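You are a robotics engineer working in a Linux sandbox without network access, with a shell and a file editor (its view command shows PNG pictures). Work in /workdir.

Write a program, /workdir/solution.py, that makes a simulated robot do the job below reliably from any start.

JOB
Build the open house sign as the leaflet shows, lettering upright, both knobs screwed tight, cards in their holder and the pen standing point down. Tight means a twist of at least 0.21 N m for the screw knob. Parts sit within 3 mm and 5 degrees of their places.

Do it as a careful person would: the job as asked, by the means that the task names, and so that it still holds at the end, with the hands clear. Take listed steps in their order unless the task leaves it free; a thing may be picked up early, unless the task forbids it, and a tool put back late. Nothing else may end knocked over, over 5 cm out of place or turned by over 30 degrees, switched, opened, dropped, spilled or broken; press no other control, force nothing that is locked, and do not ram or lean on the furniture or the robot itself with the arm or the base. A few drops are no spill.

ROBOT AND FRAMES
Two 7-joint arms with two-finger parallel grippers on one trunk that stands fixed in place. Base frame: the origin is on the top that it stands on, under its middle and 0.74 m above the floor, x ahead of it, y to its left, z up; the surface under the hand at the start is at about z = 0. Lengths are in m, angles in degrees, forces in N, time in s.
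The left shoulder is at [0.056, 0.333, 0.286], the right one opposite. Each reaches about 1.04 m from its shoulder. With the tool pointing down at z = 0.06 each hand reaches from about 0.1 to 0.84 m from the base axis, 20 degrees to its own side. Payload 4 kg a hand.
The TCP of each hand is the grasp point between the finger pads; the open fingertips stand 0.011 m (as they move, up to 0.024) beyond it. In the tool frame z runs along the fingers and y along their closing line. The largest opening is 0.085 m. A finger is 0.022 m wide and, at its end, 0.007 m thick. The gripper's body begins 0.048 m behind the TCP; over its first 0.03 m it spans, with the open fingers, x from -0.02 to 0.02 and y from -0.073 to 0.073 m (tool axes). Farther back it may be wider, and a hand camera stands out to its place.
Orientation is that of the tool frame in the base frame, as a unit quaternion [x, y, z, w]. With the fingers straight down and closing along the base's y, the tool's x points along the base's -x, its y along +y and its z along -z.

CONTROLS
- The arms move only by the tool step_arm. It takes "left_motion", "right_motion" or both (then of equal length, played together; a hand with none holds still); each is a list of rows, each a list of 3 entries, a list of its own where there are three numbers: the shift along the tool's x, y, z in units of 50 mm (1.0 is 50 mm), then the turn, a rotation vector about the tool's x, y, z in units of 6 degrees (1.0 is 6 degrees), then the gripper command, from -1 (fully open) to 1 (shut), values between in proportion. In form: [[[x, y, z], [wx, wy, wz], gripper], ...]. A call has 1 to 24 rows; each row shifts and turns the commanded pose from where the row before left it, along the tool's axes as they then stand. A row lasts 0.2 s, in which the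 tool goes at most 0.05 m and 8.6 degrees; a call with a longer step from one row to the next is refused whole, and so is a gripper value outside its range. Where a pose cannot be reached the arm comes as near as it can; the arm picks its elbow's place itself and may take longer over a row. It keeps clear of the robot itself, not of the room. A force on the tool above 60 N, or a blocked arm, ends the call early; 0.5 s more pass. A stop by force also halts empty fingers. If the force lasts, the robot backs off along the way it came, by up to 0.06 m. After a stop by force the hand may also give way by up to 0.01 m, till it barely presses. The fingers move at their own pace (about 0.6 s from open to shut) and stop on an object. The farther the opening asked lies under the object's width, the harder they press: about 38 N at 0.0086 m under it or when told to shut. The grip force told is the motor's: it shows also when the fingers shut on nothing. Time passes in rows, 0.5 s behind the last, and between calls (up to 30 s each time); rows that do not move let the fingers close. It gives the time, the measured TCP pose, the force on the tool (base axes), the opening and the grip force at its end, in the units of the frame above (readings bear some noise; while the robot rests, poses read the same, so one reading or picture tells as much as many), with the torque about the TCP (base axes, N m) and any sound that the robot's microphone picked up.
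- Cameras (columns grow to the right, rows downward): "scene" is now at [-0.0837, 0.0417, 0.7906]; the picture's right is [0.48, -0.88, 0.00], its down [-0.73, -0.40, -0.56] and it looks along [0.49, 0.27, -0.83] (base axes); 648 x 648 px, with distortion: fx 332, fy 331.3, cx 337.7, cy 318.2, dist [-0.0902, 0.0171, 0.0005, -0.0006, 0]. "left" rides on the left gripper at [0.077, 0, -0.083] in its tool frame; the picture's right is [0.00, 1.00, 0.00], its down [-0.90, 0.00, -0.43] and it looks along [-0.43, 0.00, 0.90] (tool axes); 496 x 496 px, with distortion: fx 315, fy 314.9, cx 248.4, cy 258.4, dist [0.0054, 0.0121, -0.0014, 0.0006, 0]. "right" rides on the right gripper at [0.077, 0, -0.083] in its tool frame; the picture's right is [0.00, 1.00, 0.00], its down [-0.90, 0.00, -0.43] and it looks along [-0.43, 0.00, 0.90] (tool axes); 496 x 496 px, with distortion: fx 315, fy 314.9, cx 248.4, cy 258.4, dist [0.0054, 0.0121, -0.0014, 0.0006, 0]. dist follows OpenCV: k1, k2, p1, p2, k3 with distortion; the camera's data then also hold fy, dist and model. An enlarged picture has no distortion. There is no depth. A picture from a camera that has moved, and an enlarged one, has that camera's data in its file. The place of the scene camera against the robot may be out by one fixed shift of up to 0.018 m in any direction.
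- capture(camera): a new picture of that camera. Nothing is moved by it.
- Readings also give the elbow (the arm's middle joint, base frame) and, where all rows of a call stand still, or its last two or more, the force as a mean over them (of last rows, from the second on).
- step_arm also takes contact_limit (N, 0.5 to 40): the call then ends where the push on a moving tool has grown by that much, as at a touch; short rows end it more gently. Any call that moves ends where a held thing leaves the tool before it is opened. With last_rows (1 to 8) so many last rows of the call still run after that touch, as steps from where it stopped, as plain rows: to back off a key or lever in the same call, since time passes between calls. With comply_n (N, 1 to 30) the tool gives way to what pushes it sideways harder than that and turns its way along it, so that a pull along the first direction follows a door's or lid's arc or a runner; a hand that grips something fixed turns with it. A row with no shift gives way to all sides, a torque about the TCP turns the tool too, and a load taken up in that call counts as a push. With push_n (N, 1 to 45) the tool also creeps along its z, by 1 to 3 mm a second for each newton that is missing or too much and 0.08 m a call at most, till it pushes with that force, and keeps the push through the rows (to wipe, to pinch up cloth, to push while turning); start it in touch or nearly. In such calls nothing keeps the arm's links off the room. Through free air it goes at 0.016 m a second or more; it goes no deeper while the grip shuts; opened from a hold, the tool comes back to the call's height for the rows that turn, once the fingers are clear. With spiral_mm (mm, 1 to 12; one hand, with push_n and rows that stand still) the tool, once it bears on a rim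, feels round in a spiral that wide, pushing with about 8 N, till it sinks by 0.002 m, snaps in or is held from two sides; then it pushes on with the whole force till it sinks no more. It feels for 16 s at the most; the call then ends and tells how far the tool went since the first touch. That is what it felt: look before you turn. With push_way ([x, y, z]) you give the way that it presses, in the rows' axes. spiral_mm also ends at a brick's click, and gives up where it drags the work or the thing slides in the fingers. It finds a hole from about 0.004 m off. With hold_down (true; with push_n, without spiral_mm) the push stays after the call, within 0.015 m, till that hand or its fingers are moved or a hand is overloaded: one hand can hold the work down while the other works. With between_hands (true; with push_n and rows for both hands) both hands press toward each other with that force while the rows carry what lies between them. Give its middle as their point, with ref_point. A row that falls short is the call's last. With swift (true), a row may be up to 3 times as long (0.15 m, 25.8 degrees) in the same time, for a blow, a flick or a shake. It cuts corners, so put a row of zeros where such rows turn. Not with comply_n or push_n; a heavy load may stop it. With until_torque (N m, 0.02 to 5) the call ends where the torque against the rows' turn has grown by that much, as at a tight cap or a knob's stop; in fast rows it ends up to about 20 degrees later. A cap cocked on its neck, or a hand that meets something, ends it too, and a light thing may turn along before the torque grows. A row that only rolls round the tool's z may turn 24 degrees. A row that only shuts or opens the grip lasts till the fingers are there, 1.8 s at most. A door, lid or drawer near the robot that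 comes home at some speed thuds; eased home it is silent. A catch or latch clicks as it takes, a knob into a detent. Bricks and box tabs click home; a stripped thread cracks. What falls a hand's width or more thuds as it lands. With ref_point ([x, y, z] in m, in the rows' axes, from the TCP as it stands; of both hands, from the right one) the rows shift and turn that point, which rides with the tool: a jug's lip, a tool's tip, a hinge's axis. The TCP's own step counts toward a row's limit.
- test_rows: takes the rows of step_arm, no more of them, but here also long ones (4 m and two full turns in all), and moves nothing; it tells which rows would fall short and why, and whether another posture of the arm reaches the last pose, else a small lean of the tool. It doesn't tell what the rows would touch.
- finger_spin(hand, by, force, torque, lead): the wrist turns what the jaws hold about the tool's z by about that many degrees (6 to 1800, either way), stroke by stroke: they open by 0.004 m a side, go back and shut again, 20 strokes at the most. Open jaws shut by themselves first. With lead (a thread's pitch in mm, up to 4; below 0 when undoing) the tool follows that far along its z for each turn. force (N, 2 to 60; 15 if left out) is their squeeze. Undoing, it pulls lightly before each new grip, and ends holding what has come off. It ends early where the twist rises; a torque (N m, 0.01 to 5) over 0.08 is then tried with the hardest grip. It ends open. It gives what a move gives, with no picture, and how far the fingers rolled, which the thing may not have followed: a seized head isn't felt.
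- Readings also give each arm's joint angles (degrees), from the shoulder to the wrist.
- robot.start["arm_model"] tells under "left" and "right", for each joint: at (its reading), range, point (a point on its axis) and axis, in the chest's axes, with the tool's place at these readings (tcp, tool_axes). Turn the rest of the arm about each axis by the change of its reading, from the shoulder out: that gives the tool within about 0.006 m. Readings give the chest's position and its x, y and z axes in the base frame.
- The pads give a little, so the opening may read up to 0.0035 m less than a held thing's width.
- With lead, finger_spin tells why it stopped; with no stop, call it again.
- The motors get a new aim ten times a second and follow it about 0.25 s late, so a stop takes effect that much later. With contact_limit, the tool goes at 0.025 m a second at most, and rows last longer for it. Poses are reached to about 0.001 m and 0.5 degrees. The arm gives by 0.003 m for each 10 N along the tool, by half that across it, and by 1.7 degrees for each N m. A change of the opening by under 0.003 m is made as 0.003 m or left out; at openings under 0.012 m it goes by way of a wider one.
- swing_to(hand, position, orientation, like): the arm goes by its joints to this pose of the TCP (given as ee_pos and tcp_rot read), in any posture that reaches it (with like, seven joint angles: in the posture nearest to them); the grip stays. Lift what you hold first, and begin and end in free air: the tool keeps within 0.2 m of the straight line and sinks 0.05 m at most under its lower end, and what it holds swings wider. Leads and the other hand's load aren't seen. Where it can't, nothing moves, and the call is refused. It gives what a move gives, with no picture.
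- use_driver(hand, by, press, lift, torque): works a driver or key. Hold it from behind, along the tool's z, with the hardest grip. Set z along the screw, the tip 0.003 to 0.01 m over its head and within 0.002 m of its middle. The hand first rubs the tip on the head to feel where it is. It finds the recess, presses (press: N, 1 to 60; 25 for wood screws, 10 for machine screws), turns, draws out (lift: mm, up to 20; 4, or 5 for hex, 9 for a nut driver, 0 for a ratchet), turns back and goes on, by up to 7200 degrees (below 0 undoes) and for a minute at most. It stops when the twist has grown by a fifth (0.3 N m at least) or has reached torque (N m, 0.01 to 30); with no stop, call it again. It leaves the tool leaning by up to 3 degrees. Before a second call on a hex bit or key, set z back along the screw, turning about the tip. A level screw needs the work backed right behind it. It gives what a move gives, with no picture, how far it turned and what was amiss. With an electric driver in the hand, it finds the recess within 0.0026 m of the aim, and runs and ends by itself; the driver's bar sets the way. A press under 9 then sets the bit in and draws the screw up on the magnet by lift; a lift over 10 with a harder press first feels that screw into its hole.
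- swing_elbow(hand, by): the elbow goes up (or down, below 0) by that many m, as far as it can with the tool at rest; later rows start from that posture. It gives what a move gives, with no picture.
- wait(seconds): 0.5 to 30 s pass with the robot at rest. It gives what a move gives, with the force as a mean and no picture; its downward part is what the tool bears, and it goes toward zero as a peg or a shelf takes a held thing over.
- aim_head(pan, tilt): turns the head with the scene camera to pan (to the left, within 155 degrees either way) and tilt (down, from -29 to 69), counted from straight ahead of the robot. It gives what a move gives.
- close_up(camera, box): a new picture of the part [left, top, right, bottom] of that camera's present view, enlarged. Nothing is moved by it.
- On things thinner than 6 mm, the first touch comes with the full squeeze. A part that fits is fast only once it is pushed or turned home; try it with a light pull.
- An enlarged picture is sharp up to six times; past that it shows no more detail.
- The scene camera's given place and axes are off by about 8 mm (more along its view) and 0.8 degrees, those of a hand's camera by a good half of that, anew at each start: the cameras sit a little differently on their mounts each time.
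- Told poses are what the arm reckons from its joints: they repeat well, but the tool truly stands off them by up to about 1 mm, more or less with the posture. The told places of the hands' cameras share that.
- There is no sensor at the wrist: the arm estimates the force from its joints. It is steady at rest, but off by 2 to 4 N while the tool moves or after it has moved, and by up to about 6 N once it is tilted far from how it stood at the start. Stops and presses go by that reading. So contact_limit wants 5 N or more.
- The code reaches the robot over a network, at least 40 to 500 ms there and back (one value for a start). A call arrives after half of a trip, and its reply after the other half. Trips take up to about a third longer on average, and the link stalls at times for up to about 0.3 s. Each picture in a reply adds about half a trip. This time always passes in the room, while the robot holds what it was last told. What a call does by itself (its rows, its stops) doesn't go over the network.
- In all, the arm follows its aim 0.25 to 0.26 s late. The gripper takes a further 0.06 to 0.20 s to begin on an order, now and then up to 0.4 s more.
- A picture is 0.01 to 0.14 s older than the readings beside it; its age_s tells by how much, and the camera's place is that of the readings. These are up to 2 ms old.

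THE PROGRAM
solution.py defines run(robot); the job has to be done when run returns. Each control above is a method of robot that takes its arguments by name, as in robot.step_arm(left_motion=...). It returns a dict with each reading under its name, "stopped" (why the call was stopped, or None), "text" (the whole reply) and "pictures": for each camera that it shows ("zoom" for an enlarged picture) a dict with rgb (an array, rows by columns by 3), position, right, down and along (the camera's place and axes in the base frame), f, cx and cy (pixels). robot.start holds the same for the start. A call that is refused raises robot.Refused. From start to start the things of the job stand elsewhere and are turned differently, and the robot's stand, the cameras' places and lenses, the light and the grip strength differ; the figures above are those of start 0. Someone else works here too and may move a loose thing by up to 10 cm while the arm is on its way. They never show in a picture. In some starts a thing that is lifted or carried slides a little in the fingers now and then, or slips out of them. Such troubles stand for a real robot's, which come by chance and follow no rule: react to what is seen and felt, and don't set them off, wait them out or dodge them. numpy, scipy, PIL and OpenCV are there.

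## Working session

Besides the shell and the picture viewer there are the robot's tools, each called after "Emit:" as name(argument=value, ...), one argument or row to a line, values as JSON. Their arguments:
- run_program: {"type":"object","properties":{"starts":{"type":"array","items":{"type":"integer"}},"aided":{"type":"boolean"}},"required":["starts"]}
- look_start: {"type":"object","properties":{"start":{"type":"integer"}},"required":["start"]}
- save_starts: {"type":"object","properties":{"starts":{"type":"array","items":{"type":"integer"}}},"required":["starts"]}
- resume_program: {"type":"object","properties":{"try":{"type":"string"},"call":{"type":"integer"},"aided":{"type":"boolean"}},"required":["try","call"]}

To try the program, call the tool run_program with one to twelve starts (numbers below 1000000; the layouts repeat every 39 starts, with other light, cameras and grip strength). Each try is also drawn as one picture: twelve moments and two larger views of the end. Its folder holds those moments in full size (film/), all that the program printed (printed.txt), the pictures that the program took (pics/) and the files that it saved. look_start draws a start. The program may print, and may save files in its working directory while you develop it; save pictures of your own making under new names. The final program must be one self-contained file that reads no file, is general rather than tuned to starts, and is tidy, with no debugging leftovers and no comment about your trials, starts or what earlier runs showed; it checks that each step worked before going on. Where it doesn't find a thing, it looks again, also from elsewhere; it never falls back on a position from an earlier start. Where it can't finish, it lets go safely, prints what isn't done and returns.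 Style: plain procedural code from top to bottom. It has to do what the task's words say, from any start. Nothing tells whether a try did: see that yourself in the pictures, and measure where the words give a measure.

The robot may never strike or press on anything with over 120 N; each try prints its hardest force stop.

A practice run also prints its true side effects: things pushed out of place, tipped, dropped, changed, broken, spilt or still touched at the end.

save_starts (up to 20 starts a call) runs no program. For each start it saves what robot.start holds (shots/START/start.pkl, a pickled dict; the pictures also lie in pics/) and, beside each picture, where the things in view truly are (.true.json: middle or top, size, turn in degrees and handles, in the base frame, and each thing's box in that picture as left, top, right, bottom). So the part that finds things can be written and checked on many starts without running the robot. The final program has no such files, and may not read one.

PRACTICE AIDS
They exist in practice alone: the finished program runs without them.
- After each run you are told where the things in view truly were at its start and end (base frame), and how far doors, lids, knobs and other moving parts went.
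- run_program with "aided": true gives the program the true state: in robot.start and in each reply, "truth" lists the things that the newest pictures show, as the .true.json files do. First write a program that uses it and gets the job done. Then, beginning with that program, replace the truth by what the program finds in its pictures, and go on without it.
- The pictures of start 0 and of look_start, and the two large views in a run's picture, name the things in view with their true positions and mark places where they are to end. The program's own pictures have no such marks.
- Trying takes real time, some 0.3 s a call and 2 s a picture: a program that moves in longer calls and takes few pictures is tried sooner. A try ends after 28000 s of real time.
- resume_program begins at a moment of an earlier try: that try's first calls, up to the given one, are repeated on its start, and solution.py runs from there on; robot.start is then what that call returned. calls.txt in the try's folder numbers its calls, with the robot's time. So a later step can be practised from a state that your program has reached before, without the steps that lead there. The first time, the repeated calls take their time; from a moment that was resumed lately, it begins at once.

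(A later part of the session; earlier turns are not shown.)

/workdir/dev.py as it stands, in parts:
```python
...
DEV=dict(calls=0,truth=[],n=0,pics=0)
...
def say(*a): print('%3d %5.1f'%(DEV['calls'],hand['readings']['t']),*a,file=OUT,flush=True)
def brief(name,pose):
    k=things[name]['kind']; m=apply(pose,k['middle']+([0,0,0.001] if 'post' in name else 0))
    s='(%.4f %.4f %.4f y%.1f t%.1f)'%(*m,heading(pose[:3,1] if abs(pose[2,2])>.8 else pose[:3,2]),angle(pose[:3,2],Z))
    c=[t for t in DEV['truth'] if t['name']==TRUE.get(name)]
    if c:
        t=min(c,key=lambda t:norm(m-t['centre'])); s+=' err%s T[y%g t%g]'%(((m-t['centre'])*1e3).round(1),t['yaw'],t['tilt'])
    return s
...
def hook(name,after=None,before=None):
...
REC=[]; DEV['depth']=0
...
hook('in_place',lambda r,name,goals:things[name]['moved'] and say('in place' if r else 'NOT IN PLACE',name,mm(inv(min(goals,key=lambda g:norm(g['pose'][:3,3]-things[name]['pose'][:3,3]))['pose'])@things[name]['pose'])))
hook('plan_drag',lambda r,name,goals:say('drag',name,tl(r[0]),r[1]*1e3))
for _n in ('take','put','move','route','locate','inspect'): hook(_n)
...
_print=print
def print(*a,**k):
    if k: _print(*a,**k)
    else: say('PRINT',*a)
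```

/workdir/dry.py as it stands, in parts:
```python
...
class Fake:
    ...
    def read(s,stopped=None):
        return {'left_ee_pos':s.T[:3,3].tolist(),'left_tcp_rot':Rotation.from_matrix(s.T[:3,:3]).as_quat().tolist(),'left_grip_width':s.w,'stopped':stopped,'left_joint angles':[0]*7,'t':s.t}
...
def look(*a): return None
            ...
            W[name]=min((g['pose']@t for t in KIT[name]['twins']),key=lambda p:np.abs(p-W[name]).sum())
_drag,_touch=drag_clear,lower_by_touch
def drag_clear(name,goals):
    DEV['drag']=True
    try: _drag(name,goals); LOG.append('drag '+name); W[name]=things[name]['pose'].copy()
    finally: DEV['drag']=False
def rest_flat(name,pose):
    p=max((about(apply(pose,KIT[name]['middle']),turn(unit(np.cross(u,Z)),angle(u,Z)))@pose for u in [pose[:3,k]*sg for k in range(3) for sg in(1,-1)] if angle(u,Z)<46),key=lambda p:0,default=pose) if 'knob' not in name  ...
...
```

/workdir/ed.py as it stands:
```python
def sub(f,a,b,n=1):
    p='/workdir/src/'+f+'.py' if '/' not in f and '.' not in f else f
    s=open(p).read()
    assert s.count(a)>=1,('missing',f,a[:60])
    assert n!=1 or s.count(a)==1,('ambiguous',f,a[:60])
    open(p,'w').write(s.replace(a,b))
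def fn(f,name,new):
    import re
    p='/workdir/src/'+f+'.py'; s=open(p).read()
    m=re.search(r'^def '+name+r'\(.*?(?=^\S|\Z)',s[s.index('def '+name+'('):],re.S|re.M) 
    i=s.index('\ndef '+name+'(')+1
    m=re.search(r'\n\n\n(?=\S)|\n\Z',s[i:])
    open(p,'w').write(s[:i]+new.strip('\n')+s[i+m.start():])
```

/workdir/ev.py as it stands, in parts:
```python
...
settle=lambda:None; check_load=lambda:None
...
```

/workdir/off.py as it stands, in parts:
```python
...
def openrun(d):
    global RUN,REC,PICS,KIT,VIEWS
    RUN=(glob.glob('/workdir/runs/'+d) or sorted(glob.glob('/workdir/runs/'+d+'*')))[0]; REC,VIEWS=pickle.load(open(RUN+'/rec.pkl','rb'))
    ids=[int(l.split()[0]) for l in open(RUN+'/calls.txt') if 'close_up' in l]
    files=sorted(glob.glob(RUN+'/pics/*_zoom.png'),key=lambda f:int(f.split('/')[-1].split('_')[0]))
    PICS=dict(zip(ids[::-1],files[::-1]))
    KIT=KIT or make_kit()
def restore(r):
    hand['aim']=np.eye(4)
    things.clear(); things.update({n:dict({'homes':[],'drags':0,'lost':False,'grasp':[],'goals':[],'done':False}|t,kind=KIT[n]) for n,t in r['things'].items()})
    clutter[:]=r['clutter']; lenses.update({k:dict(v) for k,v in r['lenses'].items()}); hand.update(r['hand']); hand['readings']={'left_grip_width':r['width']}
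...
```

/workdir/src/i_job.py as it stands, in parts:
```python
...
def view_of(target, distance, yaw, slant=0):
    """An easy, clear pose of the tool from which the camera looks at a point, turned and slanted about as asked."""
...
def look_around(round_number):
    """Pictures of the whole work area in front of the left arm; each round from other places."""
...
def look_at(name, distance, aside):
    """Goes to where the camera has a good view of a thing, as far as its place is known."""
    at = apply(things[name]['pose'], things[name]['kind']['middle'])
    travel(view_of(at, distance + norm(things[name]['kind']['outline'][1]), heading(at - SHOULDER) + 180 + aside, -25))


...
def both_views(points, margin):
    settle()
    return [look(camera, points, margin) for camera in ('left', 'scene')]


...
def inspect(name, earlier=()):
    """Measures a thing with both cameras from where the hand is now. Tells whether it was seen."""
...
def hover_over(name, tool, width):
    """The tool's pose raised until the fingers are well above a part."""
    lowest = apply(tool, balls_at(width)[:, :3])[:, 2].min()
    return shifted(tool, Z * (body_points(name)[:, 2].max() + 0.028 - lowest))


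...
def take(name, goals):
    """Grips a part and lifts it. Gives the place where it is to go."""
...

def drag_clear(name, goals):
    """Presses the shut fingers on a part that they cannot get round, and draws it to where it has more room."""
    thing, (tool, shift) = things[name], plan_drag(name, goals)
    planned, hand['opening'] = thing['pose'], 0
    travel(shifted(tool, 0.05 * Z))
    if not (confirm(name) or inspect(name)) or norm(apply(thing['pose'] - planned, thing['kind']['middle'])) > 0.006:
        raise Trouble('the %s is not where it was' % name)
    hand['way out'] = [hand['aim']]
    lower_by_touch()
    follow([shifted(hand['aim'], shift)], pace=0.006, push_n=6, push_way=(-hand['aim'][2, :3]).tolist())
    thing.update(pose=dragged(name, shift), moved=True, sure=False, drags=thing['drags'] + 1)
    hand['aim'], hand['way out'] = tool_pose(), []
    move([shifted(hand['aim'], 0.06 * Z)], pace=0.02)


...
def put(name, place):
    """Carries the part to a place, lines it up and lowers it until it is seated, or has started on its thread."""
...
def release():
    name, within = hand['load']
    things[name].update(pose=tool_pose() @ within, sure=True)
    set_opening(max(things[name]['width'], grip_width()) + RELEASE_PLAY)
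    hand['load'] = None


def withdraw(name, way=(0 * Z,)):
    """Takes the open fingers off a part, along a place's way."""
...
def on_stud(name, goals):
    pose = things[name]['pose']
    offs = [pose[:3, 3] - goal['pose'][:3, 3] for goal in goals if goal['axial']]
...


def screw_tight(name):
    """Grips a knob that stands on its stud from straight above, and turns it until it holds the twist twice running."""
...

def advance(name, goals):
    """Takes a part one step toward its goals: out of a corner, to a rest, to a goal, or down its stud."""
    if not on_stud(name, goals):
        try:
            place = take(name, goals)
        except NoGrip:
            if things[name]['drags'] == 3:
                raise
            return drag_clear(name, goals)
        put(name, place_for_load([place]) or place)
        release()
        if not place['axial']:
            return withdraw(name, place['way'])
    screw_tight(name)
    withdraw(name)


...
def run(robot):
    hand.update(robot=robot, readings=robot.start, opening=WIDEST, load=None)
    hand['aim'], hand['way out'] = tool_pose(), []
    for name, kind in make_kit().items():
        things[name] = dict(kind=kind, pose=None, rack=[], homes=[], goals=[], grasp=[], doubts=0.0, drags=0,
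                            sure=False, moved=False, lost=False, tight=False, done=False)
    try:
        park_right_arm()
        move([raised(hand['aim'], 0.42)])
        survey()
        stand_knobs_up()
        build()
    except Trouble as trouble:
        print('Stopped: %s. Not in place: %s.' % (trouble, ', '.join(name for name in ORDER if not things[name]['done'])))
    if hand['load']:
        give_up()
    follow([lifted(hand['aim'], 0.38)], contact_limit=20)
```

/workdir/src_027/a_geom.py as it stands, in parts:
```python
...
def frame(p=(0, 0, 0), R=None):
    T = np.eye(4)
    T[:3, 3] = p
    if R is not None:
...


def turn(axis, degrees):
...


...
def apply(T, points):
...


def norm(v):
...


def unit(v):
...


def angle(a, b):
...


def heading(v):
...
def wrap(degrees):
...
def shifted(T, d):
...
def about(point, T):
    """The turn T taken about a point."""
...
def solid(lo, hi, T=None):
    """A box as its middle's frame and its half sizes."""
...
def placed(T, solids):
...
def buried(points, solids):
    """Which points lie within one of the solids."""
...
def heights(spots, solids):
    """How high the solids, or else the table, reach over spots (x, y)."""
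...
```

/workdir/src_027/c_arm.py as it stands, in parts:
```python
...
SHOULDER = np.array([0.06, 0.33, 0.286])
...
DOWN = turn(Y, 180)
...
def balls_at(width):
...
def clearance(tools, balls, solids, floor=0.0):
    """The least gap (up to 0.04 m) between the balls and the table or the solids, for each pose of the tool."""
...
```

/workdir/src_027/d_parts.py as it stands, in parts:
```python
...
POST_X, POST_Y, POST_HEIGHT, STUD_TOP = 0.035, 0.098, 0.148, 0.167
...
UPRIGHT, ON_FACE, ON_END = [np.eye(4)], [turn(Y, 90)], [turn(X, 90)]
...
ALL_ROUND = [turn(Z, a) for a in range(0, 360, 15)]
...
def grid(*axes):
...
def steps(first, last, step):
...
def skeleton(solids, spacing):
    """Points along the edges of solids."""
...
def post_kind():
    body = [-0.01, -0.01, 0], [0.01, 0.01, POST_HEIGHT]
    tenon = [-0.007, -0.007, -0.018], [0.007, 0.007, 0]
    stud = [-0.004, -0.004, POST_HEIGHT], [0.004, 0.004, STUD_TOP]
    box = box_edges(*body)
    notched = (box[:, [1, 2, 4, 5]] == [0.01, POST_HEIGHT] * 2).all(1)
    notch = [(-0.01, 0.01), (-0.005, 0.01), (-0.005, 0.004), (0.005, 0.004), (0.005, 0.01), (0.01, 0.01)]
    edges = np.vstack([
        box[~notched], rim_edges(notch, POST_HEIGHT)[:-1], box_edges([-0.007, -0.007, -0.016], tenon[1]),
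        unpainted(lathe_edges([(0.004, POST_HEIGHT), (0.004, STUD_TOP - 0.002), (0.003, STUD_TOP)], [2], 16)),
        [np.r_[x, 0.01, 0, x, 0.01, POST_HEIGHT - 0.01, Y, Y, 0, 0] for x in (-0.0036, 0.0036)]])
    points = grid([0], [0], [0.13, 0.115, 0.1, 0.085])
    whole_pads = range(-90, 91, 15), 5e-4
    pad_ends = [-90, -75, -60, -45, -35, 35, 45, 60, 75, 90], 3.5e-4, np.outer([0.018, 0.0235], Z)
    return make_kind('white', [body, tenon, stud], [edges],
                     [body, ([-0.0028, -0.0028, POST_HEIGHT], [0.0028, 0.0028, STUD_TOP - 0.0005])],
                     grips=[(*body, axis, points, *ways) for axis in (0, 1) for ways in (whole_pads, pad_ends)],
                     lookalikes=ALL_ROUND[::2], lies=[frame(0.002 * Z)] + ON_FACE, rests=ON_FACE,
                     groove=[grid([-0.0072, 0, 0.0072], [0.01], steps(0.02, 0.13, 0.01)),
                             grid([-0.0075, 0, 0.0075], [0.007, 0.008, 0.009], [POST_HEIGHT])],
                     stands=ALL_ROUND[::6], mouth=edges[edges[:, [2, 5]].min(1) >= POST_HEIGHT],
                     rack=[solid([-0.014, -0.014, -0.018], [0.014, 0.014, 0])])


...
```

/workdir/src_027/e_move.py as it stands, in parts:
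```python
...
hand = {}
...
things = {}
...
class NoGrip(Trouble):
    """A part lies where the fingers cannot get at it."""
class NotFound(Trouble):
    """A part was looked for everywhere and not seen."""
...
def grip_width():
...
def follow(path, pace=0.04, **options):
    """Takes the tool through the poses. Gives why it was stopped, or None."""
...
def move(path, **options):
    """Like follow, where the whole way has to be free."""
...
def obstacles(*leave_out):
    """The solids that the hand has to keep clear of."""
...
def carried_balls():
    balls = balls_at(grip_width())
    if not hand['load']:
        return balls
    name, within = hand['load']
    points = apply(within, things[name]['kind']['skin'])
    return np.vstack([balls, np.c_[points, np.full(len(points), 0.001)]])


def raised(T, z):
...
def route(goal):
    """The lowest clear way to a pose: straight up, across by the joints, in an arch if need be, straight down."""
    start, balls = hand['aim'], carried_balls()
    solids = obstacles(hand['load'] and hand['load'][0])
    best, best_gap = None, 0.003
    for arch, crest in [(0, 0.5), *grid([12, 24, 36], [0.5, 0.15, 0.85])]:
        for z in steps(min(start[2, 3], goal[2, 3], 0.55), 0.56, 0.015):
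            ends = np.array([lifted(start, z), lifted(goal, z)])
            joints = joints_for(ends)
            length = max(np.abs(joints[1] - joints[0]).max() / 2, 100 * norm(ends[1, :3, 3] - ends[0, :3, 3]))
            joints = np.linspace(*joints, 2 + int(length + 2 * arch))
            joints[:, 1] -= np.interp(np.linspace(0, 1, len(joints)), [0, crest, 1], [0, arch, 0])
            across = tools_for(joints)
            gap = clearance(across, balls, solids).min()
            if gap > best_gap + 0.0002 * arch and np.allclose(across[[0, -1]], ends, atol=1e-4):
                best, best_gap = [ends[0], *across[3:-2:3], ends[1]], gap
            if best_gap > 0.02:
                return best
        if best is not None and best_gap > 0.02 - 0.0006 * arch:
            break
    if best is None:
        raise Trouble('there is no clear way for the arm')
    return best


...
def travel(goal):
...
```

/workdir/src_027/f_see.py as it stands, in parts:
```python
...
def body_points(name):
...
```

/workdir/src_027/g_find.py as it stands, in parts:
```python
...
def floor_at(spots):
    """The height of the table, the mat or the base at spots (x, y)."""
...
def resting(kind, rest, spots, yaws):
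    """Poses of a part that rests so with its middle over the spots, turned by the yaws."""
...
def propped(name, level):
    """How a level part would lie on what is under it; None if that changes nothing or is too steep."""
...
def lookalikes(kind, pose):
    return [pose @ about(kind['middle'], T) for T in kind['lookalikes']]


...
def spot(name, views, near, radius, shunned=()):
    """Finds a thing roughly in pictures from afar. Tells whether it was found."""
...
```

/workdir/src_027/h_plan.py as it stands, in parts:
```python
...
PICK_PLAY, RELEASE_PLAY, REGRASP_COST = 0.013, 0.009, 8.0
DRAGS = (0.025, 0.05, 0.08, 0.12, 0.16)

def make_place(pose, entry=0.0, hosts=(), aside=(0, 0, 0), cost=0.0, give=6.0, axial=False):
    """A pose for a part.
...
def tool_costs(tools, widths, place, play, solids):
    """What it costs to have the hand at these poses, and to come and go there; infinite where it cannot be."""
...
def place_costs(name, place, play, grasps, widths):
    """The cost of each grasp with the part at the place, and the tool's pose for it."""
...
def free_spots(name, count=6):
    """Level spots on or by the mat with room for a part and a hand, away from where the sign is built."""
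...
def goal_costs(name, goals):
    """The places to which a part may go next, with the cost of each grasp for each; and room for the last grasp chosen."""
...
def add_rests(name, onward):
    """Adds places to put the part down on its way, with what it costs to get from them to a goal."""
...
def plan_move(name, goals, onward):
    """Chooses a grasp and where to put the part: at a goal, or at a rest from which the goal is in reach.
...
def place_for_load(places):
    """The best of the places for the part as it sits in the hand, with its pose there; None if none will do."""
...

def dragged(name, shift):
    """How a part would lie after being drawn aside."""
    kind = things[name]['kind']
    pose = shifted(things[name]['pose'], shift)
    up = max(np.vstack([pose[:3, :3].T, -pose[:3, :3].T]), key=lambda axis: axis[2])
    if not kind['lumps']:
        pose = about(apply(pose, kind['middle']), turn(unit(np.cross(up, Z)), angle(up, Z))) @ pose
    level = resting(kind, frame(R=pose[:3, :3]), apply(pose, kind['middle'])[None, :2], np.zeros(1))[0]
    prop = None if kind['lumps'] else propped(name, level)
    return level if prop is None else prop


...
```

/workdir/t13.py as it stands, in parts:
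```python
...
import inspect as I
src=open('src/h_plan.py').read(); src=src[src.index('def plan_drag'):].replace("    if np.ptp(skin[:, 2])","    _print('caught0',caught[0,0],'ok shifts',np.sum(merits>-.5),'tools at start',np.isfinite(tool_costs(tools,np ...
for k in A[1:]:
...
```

```bash
cd /workdir && python - <<'EOF'
from ed import *
sub('e_move',"""    balls = balls_at(grip_width())
    if not hand['load']:
        return balls
    name, within = hand['load']
    points = apply(within, things[name]['kind']['skin'])
    return np.vstack([balls, np.c_[points, np.full(len(points), 0.001)]])""",
"""    \"\"\"The hand with what it holds; if it is empty, with the fingers as they are and as they are about to be.\"\"\"
    if not hand['load']:
        return np.vstack(balls_at([grip_width(), hand['opening']]))
    name, within = hand['load']
    points = apply(within, things[name]['kind']['skin'])
    return np.vstack([balls_at(grip_width()), np.c_[points, np.full(len(points), 0.001)]])""")
sub('e_move',"""            gap = clearance(across, balls, solids).min()
""","""            from_ends = np.minimum(*[np.arange(len(across))[::way] for way in (1, -1)])
            gap = np.min(clearance(across, balls, solids) / np.clip(0.3 + 0.1 * from_ends, 0, 1))
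""")
sub('e_move','''    """The lowest clear way to a pose: straight up, across by the joints, in an arch if need be, straight down."""''',
'''    """The lowest clear way to a pose: straight up, across by the joints, in an arch if need be, straight down.

    Near its ends it may have less room than in between."""''')
sub('d_parts',"lookalikes=ALL_ROUND[::2], lies=[frame(0.002 * Z)] + ON_FACE, rests=ON_FACE,",
"""lookalikes=ALL_ROUND[::2] + [T @ turn(X, 180) for T in ALL_ROUND[::6]],
                     lies=[frame(0.002 * Z)] + ON_FACE, rests=ON_FACE,""")
EOF
python t20.py; python ev.py 027_start90 post 101;  python ev.py 027_start128 post 164; python ev.py 027_start120 post | head -8
```

```text
start [0.374 0.267 0.245] [[ 12.863   8.306 109.957  -3.374  65.077 -41.352]] goal [0.269 0.17  0.08 ] [[ 81.9    31.566 140.109  54.566  39.296   9.385]]
[0.374 0.267 0.245] lean 5 cam 30 [ 13.   8. 110.  -3.  65. -41.] [0.034] [0.034]
[0.359 0.256 0.235] lean 5 cam 17 [ 18.   9. 112.  -0.  65. -35.] [0.024] [0.024]
[0.346 0.247 0.225] lean 7 cam 4 [ 24.   9. 114.   3.  64. -29.] [0.02] [0.02]
[0.334 0.24  0.217] lean 10 cam -9 [ 29.   9. 116.   6.  63. -23.] [0.021] [0.021]
[0.323 0.234 0.21 ] lean 13 cam -22 [ 35.   9. 117.  10.  63. -17.] [0.024] [0.024]
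[0.314 0.228 0.205] lean 15 cam -35 [ 40.  10. 119.  13.  62. -11.] [0.029] [0.029]
[0.305 0.222 0.2  ] lean 18 cam -48 [ 46.  10. 121.  16.  62.  -5.] [0.036] [0.036]
[0.298 0.217 0.196] lean 21 cam -61 [ 51.  10. 123.  19.  61.   1.] [0.04] [0.04]
[0.292 0.211 0.192] lean 24 cam -75 [ 56.  11. 125.  22.  60.   7.] [0.04] [0.04]
[0.287 0.204 0.19 ] lean 26 cam -88 [ 62.  11. 127.  26.  60.  13.] [0.04] [0.04]
[0.282 0.196 0.188] lean 29 cam -102 [ 67.  11. 129.  29.  59.  19.] [0.04] [0.04]
[0.277 0.187 0.186] lean 31 cam -117 [ 73.  12. 130.  32.  59.  25.] [0.04] [0.04]
[0.273 0.177 0.186] lean 34 cam -132 [ 78.  12. 132.  35.  58.  31.] [0.023] [0.04]
[0.269 0.17  0.185] lean 35 cam -143 [ 82.  12. 133.  38.  58.  35.] [0.007] [0.04]
[0.269 0.17  0.08 ] lean 35 cam -143 [ 82.  32. 140.  55.  39.   9.] [0.007] [0.04]
027_90 INSP 101 first post  ok  sh 0.82 p 0.71 n 710 e0   2.4 err [-0.6 -0.5  0.6] tilt   0.1 yaw  -42.7   21.1s
{'name': 'grooved post', 'centre': [0.422, 0.658, 0.018], 'size': [0.02, 0.02, 0.184], 'yaw': 133.0, 'tilt': 90, 'foot_top_z': [0.008, 0.028]}
    (0.4215 0.6566 0.0190 yaw -1.9 tilt 90.0) sh 0.84 p 0.72 sc 1.03
    (0.4215 0.6566 0.0189 yaw -0.1 tilt 90.0) sh 0.84 p 0.72 sc 1.03
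    (0.4215 0.6566 0.0189 yaw -0.7 tilt 90.0) sh 0.84 p 0.72 sc 1.03
    (0.4214 0.6565 0.0186 yaw 7.1 tilt 90.1) sh 0.82 p 0.71 sc 1.02
    (0.4214 0.6565 0.0186 yaw -166.4 tilt 90.2) sh 0.78 p 0.72 sc 0.97
027_128 INSP 164 second post NO  sh 0.41 p 0.84 n 522 e0 134.0 err [13.4  4.1 -3.8] tilt  -7.6 yaw  -84.2  BAD 21.8s
{'name': 'grooved post', 'centre': [0.525, 0.5, 0.01], 'size': [0.02, 0.02, 0.184], 'yaw': -176.0, 'tilt': 90, 'foot_top_z': [0.0, 0.02]}
    (0.5385 0.5032 0.0061 yaw -175.6 tilt 82.4) sh 0.41 p 0.84 sc 0.65
    (0.5380 0.5068 0.0064 yaw -175.7 tilt 82.1) sh 0.40 p 0.86 sc 0.64
    (0.5356 0.5201 0.0084 yaw -175.7 tilt 82.6) sh 0.40 p 0.83 sc 0.63
    (0.5389 0.5007 0.0058 yaw -175.8 tilt 82.3) sh 0.39 p 0.84 sc 0.63
    (0.5400 0.4917 0.0049 yaw -175.8 tilt 82.3) sh 0.39 p 0.84 sc 0.63
027_120 INSP  70 first post  ok  sh 0.73 p 0.67 n 669 e0   0.9 err [ 0.2 -0.4 -0. ] tilt   0.0 yaw    0.6   3.6s
027_120 conf  78 first post  ok  sh 0.81 p 0.57 n 443 e0   0.4 err [ 0.5 -0.7 -0. ] tilt   0.0 yaw    0.3   0.1s
027_120 INSP  91 first post  NO  sh 0.35 p 0.80 n 466 e0  89.3 err [ -2.6 -19.    1. ] tilt  -8.6 yaw    2.1  BAD 19.2s
027_120 conf 100 first post  NO  sh 0.30 p 0.58 n 405 e0   2.7 err [-1.9 -0.3  1.7] tilt   4.4 yaw -176.6  BAD 0.0s
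027_120 INSP 102 first post  ok  sh 0.59 p 0.90 n 153 e0   2.7 err [ 5.5 -1.6 -2.5] tilt   0.7 yaw -179.7  BAD 8.9s
027_120 INSP 109 first post  ok  sh 0.71 p 0.74 n 579 e0  18.5 err [ 0.5 -0.6 -0.2] tilt  -0.0 yaw -179.2   19.6s
027_120 conf 118 first post  ok  sh 0.51 p 0.52 n 318 e0   2.2 err [ 1.5 -2.1  0.1] tilt  -8.1 yaw    0.7  BAD 0.0s
027_120 INSP 124 first post  NO  sh 0.48 p 0.94 n 382 e0  11.0 err [  6.4 -22.4  -4.6] tilt  -3.6 yaw    0.6  BAD 11.5sTraceback (most recent call last):
  File "/workdir/ev.py", line 48, in <module>
    print('%s %s %3d %-11s %s sh %.2f p %.2f n%4d e0 %5.1f err %s tilt %5.1f yaw %6.1f %s %s %.1fs'%(RUN.split('/')[-1][:3]+'_'+RUN.split('start')[-1],what,ids[0],name,'ok ' if ok else 'NO ',f['share'],f['paint'],f['points'],norm(e0[0]),e[0].round(1),e[1],dy,extra,'BAD' if bad else '',time.process_time()-t0),flush=True)
    ~~~~~^^^^^^^^^^^^^^^^^^^^^^^^^^^^^^^^^^^^^^^^^^^^^^^^^^^^^^^^^^^^^^^^^^^^^^^^^^^^^^^^^^^^^^^^^^^^^^^^^^^^^^^^^^^^^^^^^^^^^^^^^^^^^^^^^^^^^^^^^^^^^^^^^^^^^^^^^^^^^^^^^^^^^^^^^^^^^^^^^^^^^^^^^^^^^^^^^^^^^^^^^^^^^^^^^^^^^^^^^^^^^^^^^^^^^^^^^^^^^^^^^^^^^^^^^^^^^^^^^^^^^^^^^^^^^^^^^^^^^^^^^^^^^^^^^^^^^^^^^^^^^^^^^^^^^^^^
BrokenPipeError: [Errno 32] Broken pipe
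Exception ignored on flushing sys.stdout:
BrokenPipeError: [Errno 32] Broken pipe
```

```bash
cd /workdir && python ev.py 027_start120 post 91; cp a.png b.png; python ev.py 027_start120 post 124; python - <<'EOF'
from PIL import Image
a=Image.open('/workdir/b.png'); b=Image.open('/workdir/a.png')
W=Image.new('RGB',(1920,1280)); W.paste(a,(0,0)); W.paste(b,(0,640)); W.save('/workdir/a.png')
EOF
./lg 027_start120 86 135 | grep -E "fit|spot" | cut -c1-150
```

```text
027_120 INSP  91 first post  NO  sh 0.35 p 0.80 n 466 e0  89.3 err [ -2.6 -19.    1. ] tilt  -8.6 yaw    2.1  BAD 15.1s
{'name': 'grooved post', 'centre': [0.42, 0.74, 0.015], 'size': [0.02, 0.02, 0.184], 'yaw': -90.0, 'tilt': 94, 'foot_top_z': [-0.001, 0.032]}
    (0.4174 0.7220 0.0159 yaw 2.1 tilt 85.4) sh 0.35 p 0.80 sc 0.58
    (0.4160 0.7385 0.0167 yaw -177.3 tilt 83.0) sh 0.36 p 0.79 sc 0.58
    (0.4157 0.7405 0.0162 yaw -177.2 tilt 83.1) sh 0.34 p 0.80 sc 0.56
    (0.4169 0.7236 0.0100 yaw 3.1 tilt 90.0) sh 0.37 p 0.65 sc 0.55
    (0.4174 0.7258 0.0159 yaw 2.3 tilt 85.2) sh 0.31 p 0.82 sc 0.55
027_120 INSP 124 first post  NO  sh 0.48 p 0.94 n 382 e0  11.0 err [  6.4 -22.4  -4.6] tilt  -3.6 yaw    0.6  BAD 9.2s
{'name': 'grooved post', 'centre': [0.43, 0.75, 0.015], 'size': [0.02, 0.02, 0.184], 'yaw': -90.0, 'tilt': 94, 'foot_top_z': [-0.001, 0.031]}
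    (0.4364 0.7286 0.0104 yaw 0.4 tilt 90.4) sh 0.48 p 0.94 sc 0.74
    (0.4371 0.7451 0.0104 yaw 0.8 tilt 89.3) sh 0.49 p 0.92 sc 0.73
    (0.4364 0.7361 0.0104 yaw 0.3 tilt 91.2) sh 0.46 p 0.94 sc 0.72
    (0.4358 0.7641 0.0062 yaw -3.8 tilt 110.7) sh 0.52 p 0.76 sc 0.72
    (0.4364 0.7256 0.0107 yaw 0.4 tilt 90.9) sh 0.46 p 0.94 sc 0.72
 95 207.8 fit first post pic 91 n 17 sh 0.29 p 0.74 (0.4170 0.7362 0.0153 y92.0 t94.3) err[-3. -3.8 0.3] T[y-90 t94] 
100 235.3 fit first post pic 100 n 1 sh 0.30 p 0.58 (0.4181 0.7397 0.0167 y93.4 t98.4) err[-1.9 -0.3 1.7] T[y-90 t94] 
103 236.8 fit first post pic 102 n 17 sh 0.38 p 0.67 (0.4247 0.7241 0.0160 y-86.6 t85.6) err[ 4.7 -15.9 1. ] T[y-90 t94] 
113 258.0 fit first post pic 109 n 17 sh 0.62 p 0.74 (0.4207 0.7378 0.0151 y-89.1 t85.9) err[ 0.7 -2.2 0.1] T[y-90 t94] 
118 284.3 fit first post pic 118 n 1 sh 0.51 p 0.52 (0.4215 0.7379 0.0151 y-89.3 t85.9) err[ 1.5 -2.1 0.1] T[y-90 t94] 
125 293.1 fit first post pic 124 n 17 sh 0.40 p 0.73 (0.4344 0.7477 0.0150 y-89.7 t85.8) err[ 4.4 -2.3 -0. ] T[y-90 t94] 
134 314.8 fit first post pic 129 n 15 sh 0.37 p 0.82 (0.4267 0.7498 0.0148 y85.4 t94.0) err[-3.3 -0.2 -0.2] T[y-90 t94] 
```

View /workdir/a.png

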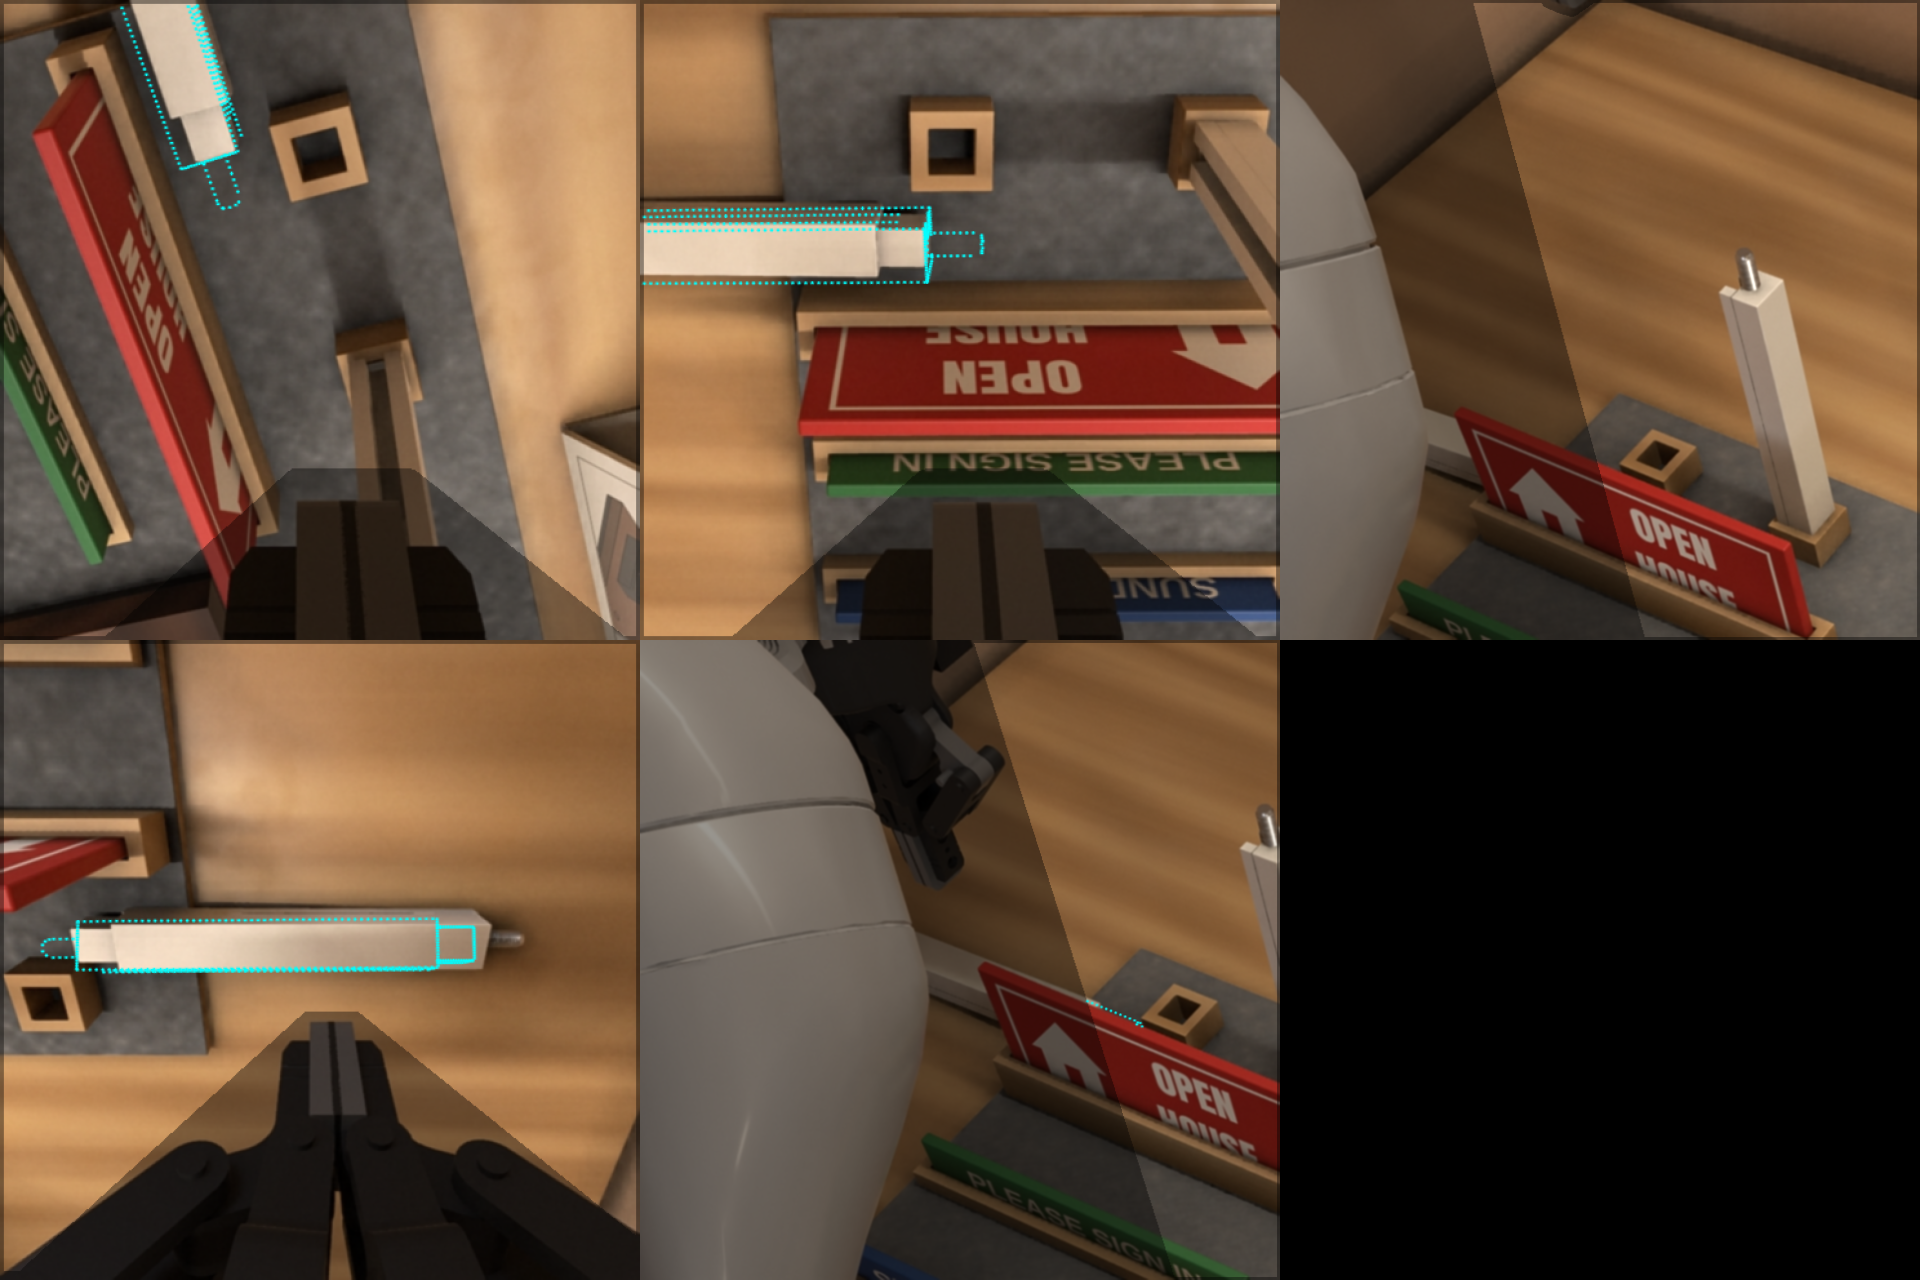

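```bash
cd /workdir && python - <<'EOF'
from ed import *
import re
sub('g_find',"return [pose @ about(kind['middle'], T) for T in kind['lookalikes']]","return [pose @ about(kind['outline'][0][:3, 3], T) for T in kind['lookalikes']]")
sub('d_parts',"""[0.0028, 0.0028, STUD_TOP - 0.0005])],
                     grips=[(*body, axis, points, *ways) for axis in (0, 1) for ways in (whole_pads, pad_ends)],
""","""[0.0028, 0.0028, STUD_TOP - 0.0005])],
                     ([-0.01, -0.01, -0.016], body[1]), [(*body, axis, *way) for axis in (0, 1) for way in ways],
""")
sub('d_parts',"""    points = grid([0], [0], [0.13, 0.115, 0.1, 0.085])
    whole_pads = range(-90, 91, 15), 5e-4
    pad_ends = [-90, -75, -60, -45, -35, 35, 45, 60, 75, 90], 3.5e-4, np.outer([0.018, 0.0235], Z)
""","""    upper, lower = np.outer([0.13, 0.115, 0.1, 0.085], Z), np.outer([0.06, 0.035, 0.012], Z)
    pad_ends = 3.2e-4, np.outer([0.018, 0.021, 0.0235], Z)
    ways = [(upper, range(-90, 91, 15), 5e-4), (upper, [-90, -75, -60, -45, -35, 35, 45, 60, 75, 90], *pad_ends),
            (lower, [-110, -90, -70, 70, 90, 110], *pad_ends)]
""")
s=open('src/h_plan.py').read()
s=s[:s.index('def dragged(')]+'''def settled(name, pose):
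    """How a part would lie after being pushed to a pose."""
    kind = things[name]['kind']
    up = max(np.vstack([pose[:3, :3].T, -pose[:3, :3].T]), key=lambda axis: axis[2])
    if not kind['lumps']:
        pose = about(apply(pose, kind['middle']), turn(unit(np.cross(up, Z)), angle(up, Z))) @ pose
    level = resting(kind, frame(R=pose[:3, :3]), apply(pose, kind['middle'])[None, :2], np.zeros(1))[0]
    prop = None if kind['lumps'] else propped(name, level)
    return level if prop is None else prop


def pushing_way(name, way, far):
    """The tool's first and last pose as the shut fingers push a part by its rear; None if there is no room for that."""
    thing, fingers = things[name], balls_at(0)
    middle, body = apply(thing['pose'], thing['kind']['middle']), placed(thing['pose'], thing['kind']['cores'])
    line = middle[:2] - np.outer(steps(0, 0.13, 0.001), way[:2])
    tops = heights(line, body)
    rear = np.flatnonzero(tops).max()
    floor, top = floor_at(line[rear] + np.outer(steps(-0.03, far, 0.005), way[:2])).max(), tops[:rear + 1][-4:].max()
    tools = []
    for z in (floor + 0.002, max(top - 0.007, floor + 0.002)):
        for lean, yaw in grid([0, 20, -20, 35, -35], [0, 90, 180, 270]):
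            attitude = turn(Z, heading(way)) @ turn(Y, lean) @ turn(Z, yaw) @ DOWN
            tips = apply(attitude, fingers[fingers[:, 3] == 0, :3])
            front = tips[np.argmax(tips @ way)]
            if z + front[2] - tips[:, 2].min() < top - 0.0025:
                tools.append(shifted(attitude, np.r_[line[rear], z - tips[:, 2].min()] - (front @ way + PUSH_RUN) * way))
    if not tools:
        return None
    tools, shut, stroke = np.array(tools), np.zeros(len(tools)), (far + PUSH_RUN) * way
    costs = tool_costs(tools, shut, make_place(np.eye(4)), 0, obstacles(name) + body)
    costs += tool_costs(tools, shut, dict(make_place(np.eye(4)), way=np.array([0 * Z, stroke])), 0, obstacles(name))
    return (tools[np.argmin(costs)], shifted(tools[np.argmin(costs)], stroke)) if costs.min() < np.inf else None


def plan_push(name, goals):
    """Chooses a push after which a lying part can be gripped; failing that, one that takes it toward a free spot.

    Gives the tool's first and last pose, and the part's pose afterwards."""
    thing, kind, solids, onward = things[name], things[name]['kind'], obstacles(name), goal_costs(name, goals)
    add_rests(name, onward)
    box, half = placed(thing['pose'], [kind['outline']])[0]
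    skin, spots = apply(box, skeleton([(np.eye(4), half)], 0.006)) + 0.003 * Z, np.array(free_spots(name))
    veers, options = [0, 4, -4, 8, -8], []
    for side, far in grid(range(0, 360, 30 if kind['lumps'] else 90), PUSHES if np.ptp(skin[:, 2]) < 0.07 else []):
        for veer in veers:
            turned = about(box[:3, 3], turn(Z, veer))
            way = apply(turn(Z, heading(box[:3, np.argmax(half)]) + side + veer), X)
            caught = buried(apply(turned, skin) + np.outer(steps(0, far, 0.005), way)[:, None], solids).mean(1)
            ends = caught.max() < buried(skin, solids).mean() + 0.01 and pushing_way(name, way, far)
            if ends:
                start = dict(make_place(settled(name, shifted(turned @ thing['pose'], far * way)), 0.03), go=backed_off)
                picks = place_costs(name, start, PICK_PLAY + 0.01, kind['grasps'], kind['widths'])[0] + kind['costs']
                remote = norm(spots - (box[:3, 3] + far * way)[:2]).min()
                options.append((min(np.min(picks + onward['costs']) + 60 * far, 200 + remote), *ends, start['pose']))
                break
    if not options:
        raise NoGrip('there is no way to grip the ' + name)
    return min(options, key=lambda option: option[0])[1:]
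'''
s=s.replace("DRAGS = (0.025, 0.05, 0.08, 0.12, 0.16)","PUSHES, PUSH_RUN = (0.025, 0.05, 0.08, 0.12, 0.16), 0.007")
open('src/h_plan.py','w').write(s)

fn('i_job','drag_clear','''
def push_clear(name, goals):
    """Pushes a part that the fingers cannot get round to where it has more room."""
    thing, (first, last, after) = things[name], plan_push(name, goals)
    hand['opening'] = 0
    travel(hover_over(name, first, 0))
    thing.update(moved=True, sure=False, pushes=thing['pushes'] + 1)
    hand['way out'] = [hand['aim']]
    move([first], contact_limit=8)
    hand['way out'] = []
    if not follow([last], contact_limit=12):
        thing['pose'] = after
    back = shifted(hand['aim'], 0.004 * unit((first - last)[:3, 3]))
    move([back, shifted(back, 0.06 * Z)], pace=0.02)
''')
s=open('src/i_job.py').read().replace('def drag_clear','def push_clear'); open('src/i_job.py','w').write(s)
fn('i_job','advance','''
def check_placed(name):
    """Looks at a part that has just been put down; at a standing post from the side where its groove should be."""
    pose = things[name]['pose']
    if things[name]['kind']['groove'] and pose[2, 2] > 0.9:
        travel(view_of(apply(pose, 0.11 * Z), 0.22, heading(pose[:3, 1]) + 180, -30))
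    inspect(name)


def advance(name, goals):
    """Takes a part one step toward its goals: out of a corner, to a rest, to a goal, or down its stud."""
    if not on_stud(name, goals):
        try:
            place = take(name, goals)
        except NoGrip:
            if things[name]['pushes'] == 4:
                raise
            return push_clear(name, goals)
        put(name, place_for_load([place]) or place)
        release()
        if not place['axial']:
            withdraw(name, place['way'])
            return check_placed(name)
    screw_tight(name)
    withdraw(name)
    check_placed(name)
''')
sub('i_job',"""            advance(name, goals)
            inspect(name)
""","""            advance(name, goals)
""")
sub('i_job',"doubts=0.0, drags=0,","doubts=0.0, pushes=0,")
fn('i_job','locate','''
def measure(name):
    """Measures a thing from two sides; once more if it lies well off where the camera was aimed. Tells if it was seen."""
    thing = things[name]
    for _ in range(2):
        aimed, thing['sure'] = apply(thing['pose'], thing['kind']['middle']), False
        side = 40 * np.sign(wrap(heading(hand['aim'][:3, 0]) - heading(aimed - SHOULDER)))
        look_at(name, 0.22, side)
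        settle()
        first = look('left', body_points(name), 0.04)
        look_at(name, 0.22, -side)
        if not inspect(name, [first]) or norm(apply(thing['pose'], thing['kind']['middle']) - aimed) < 0.03:
            break
    return thing['sure']


def locate(name):
    """Measures a thing. If it is not where it was thought to be, looks round there, then everywhere."""
    thing, shunned = things[name], []
    move([raised(hand['aim'], 0.1)], pace=0.03)
    for attempt in range(6):
        if thing['pose'] is not None:
            if measure(name):
                return
            at = apply(thing['pose'], thing['kind']['middle'])
            shunned = [solid(at - 0.03, at + 0.03)] * (attempt in (2, 4))
        if attempt == 0 and thing['pose'] is not None:
            look_at(name, 0.4, 0)
            spot(name, both_views(at[None], 0.25), at, 0.2)
        elif attempt < 5:
            views = look_around(attempt) + [look('scene', body_points('mat'), 0.12)]
            spot(name, views, things['mat']['pose'][:3, 3], 0.55, shunned)
    raise NotFound('the %s was not found' % name)
''')
# harness
for f in ('dry.py','fall.py','why.py','off.py','dev.py'):
    s=open(f).read().replace('drags','pushes'); open(f,'w').write(s)
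sub('dry.py',"""_drag,_touch=drag_clear,lower_by_touch
def drag_clear(name,goals):
    DEV['drag']=True
    try: _drag(name,goals); LOG.append('drag '+name); W[name]=things[name]['pose'].copy()
    finally: DEV['drag']=False
""","""_drag,_touch=push_clear,lower_by_touch
def push_clear(name,goals):
    b=W[name]; _drag(name,goals); LOG.append('drag '+name); W[name]=things[name]['pose'].copy()
    if V: _print('push',(W[name]-b)[:3,3])
""")
sub('dev.py',"hook('plan_drag',lambda r,name,goals:say('drag',name,tl(r[0]),r[1]*1e3))","""hook('plan_push',lambda r,name,goals:say('push',name,tl(r[0]),(r[1]-r[0])[:3,3]*1e3,'%.1fs'%DEV['dt']))
hook('check_placed',lambda r,name:things[name]['kind']['groove'] and say('groove',np.round(DEV['gm'][-4:],2)))
hook('groove_match',lambda r,*a:DEV.setdefault('gm',[]).append(r))""")
EOF
cat > t21.py <<'EOF'
# t21.py RUN call : plan for a recorded state
exec(open('/workdir/off.py').read())
for a in sys.argv[1:]:
    d,c=a.split(':'); openrun(d); r=[r for r in REC if r['what']=='plan' and r['call']==int(c)][0]; restore(r); name=r['name']
    for n in things: things[n]['homes']=[dict(h,go=shifted) for h in things[n]['homes']]; things[n]['doubts']=0
    goals=[dict(g,go=shifted) for g in r['goals']]
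    def tl(T): return '(%.3f %.3f %.3f lean %.0f cam %.0f)'%(*T[:3,3],angle(T[:3,2],-Z),heading(T[:3,0]))
    for k in range(4):
        t=time.time()
        try: p=plan_move(name,goals,goal_costs(name,goals)); print(a,'grip',tl(p['tool']),'cost %.0f'%p['cost'],'askew'*int(p['askew']),'to',p['place']['pose'][:3,3]); break
        except NoGrip:
            try: f,l,after=plan_push(name,goals)
            except NoGrip: print(a,'NO PUSH',brief(name,things[name]['pose'])); break
            print(a,brief(name,things[name]['pose']),'push',tl(f),(l-f)[:3,3],'->',brief(name,after),'%.0fs'%(time.time()-t)); things[name]['pose']=after
EOF
python t21.py 027_start106:251 027_start121:257 027_start131:157 027_start90:105 027_start120:95 027_start125:198; python ev.py 027_start120 post 2>&1 | sed -n 3,12p
```

```text
027_120 INSP  91 first post  ok  sh 0.51 p 0.63 n 426 e0  89.3 err [  1.1 -18.7   3. ] tilt  -4.0 yaw   -0.8  BAD 13.3s
027_120 conf 100 first post  NO  sh 0.30 p 0.58 n 405 e0   2.7 err [-1.9 -0.3  1.7] tilt   4.4 yaw -176.6  BAD 0.0s
027_120 INSP 102 first post  ok  sh 0.54 p 0.57 n 208 e0   2.7 err [ 4.3 -4.5 -5. ] tilt  -4.0 yaw -176.9  BAD 6.9s
027_120 INSP 109 first post  ok  sh 0.62 p 0.72 n 520 e0  18.5 err [ 0.6 -2.1  0.2] tilt  -7.9 yaw    0.9  BAD 13.5s
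027_120 conf 118 first post  ok  sh 0.51 p 0.48 n 318 e0   2.2 err [ 1.5 -2.1  0.1] tilt  -8.1 yaw    0.7  BAD 0.0s
027_120 INSP 124 first post  ok  sh 0.62 p 0.90 n 211 e0  11.0 err [ 8.8 -9.8 -8.8] tilt  -8.4 yaw   -1.4  BAD 8.8s
027_120 INSP 129 first post  ok  sh 0.51 p 0.91 n 501 e0  11.0 err [-2.6 -0.3  0.1] tilt  -1.3 yaw  178.3  BAD 15.9s
027_120 conf 138 first post  NO  sh 0.43 p 0.66 n 346 e0   2.6 err [-1.7 -0.1  2. ] tilt  -0.5 yaw  179.1  BAD 0.0s
027_120 INSP 140 first post  ok  sh 0.88 p 0.83 n 222 e0   2.6 err [ 1.  -0.4 -0.4] tilt  -0.2 yaw  178.6   6.7s
027_120 INSP 148 first post  NO  sh 0.19 p 0.41 n 448 e0 126.8 err [69.8 -7.7 91. ] tilt -92.3 yaw   20.5  BAD 6.8sTraceback (most recent call last):
  File "/workdir/t21.py", line 10, in <module>
    try: p=plan_move(name,goals,goal_costs(name,goals)); print(a,'grip',tl(p['tool']),'cost %.0f'%p['cost'],'askew'*int(p['askew']),'to',p['place']['pose'][:3,3]); break
           ~~~~~~~~~^^^^^^^^^^^^^^^^^^^^^^^^^^^^^^^^^^^
  File "/workdir/src/h_plan.py", line 143, in plan_move
    raise NoGrip('there is no way to grip the ' + name)
NoGrip: there is no way to grip the blue strip

During handling of the above exception, another exception occurred:

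Traceback (most recent call last):
  File "/workdir/t21.py", line 12, in <module>
    try: f,l,after=plan_push(name,goals)
                   ~~~~~~~~~^^^^^^^^^^^^
  File "/workdir/src/h_plan.py", line 219, in plan_push
    remote = norm(spots - (box[:3, 3] + far * way)[:2]).min()
                  ~~~~~~^~~~~~~~~~~~~~~~~~~~~~~~~~~~~~
ValueError: operands could not be broadcast together with shapes (0,) (2,) 
```

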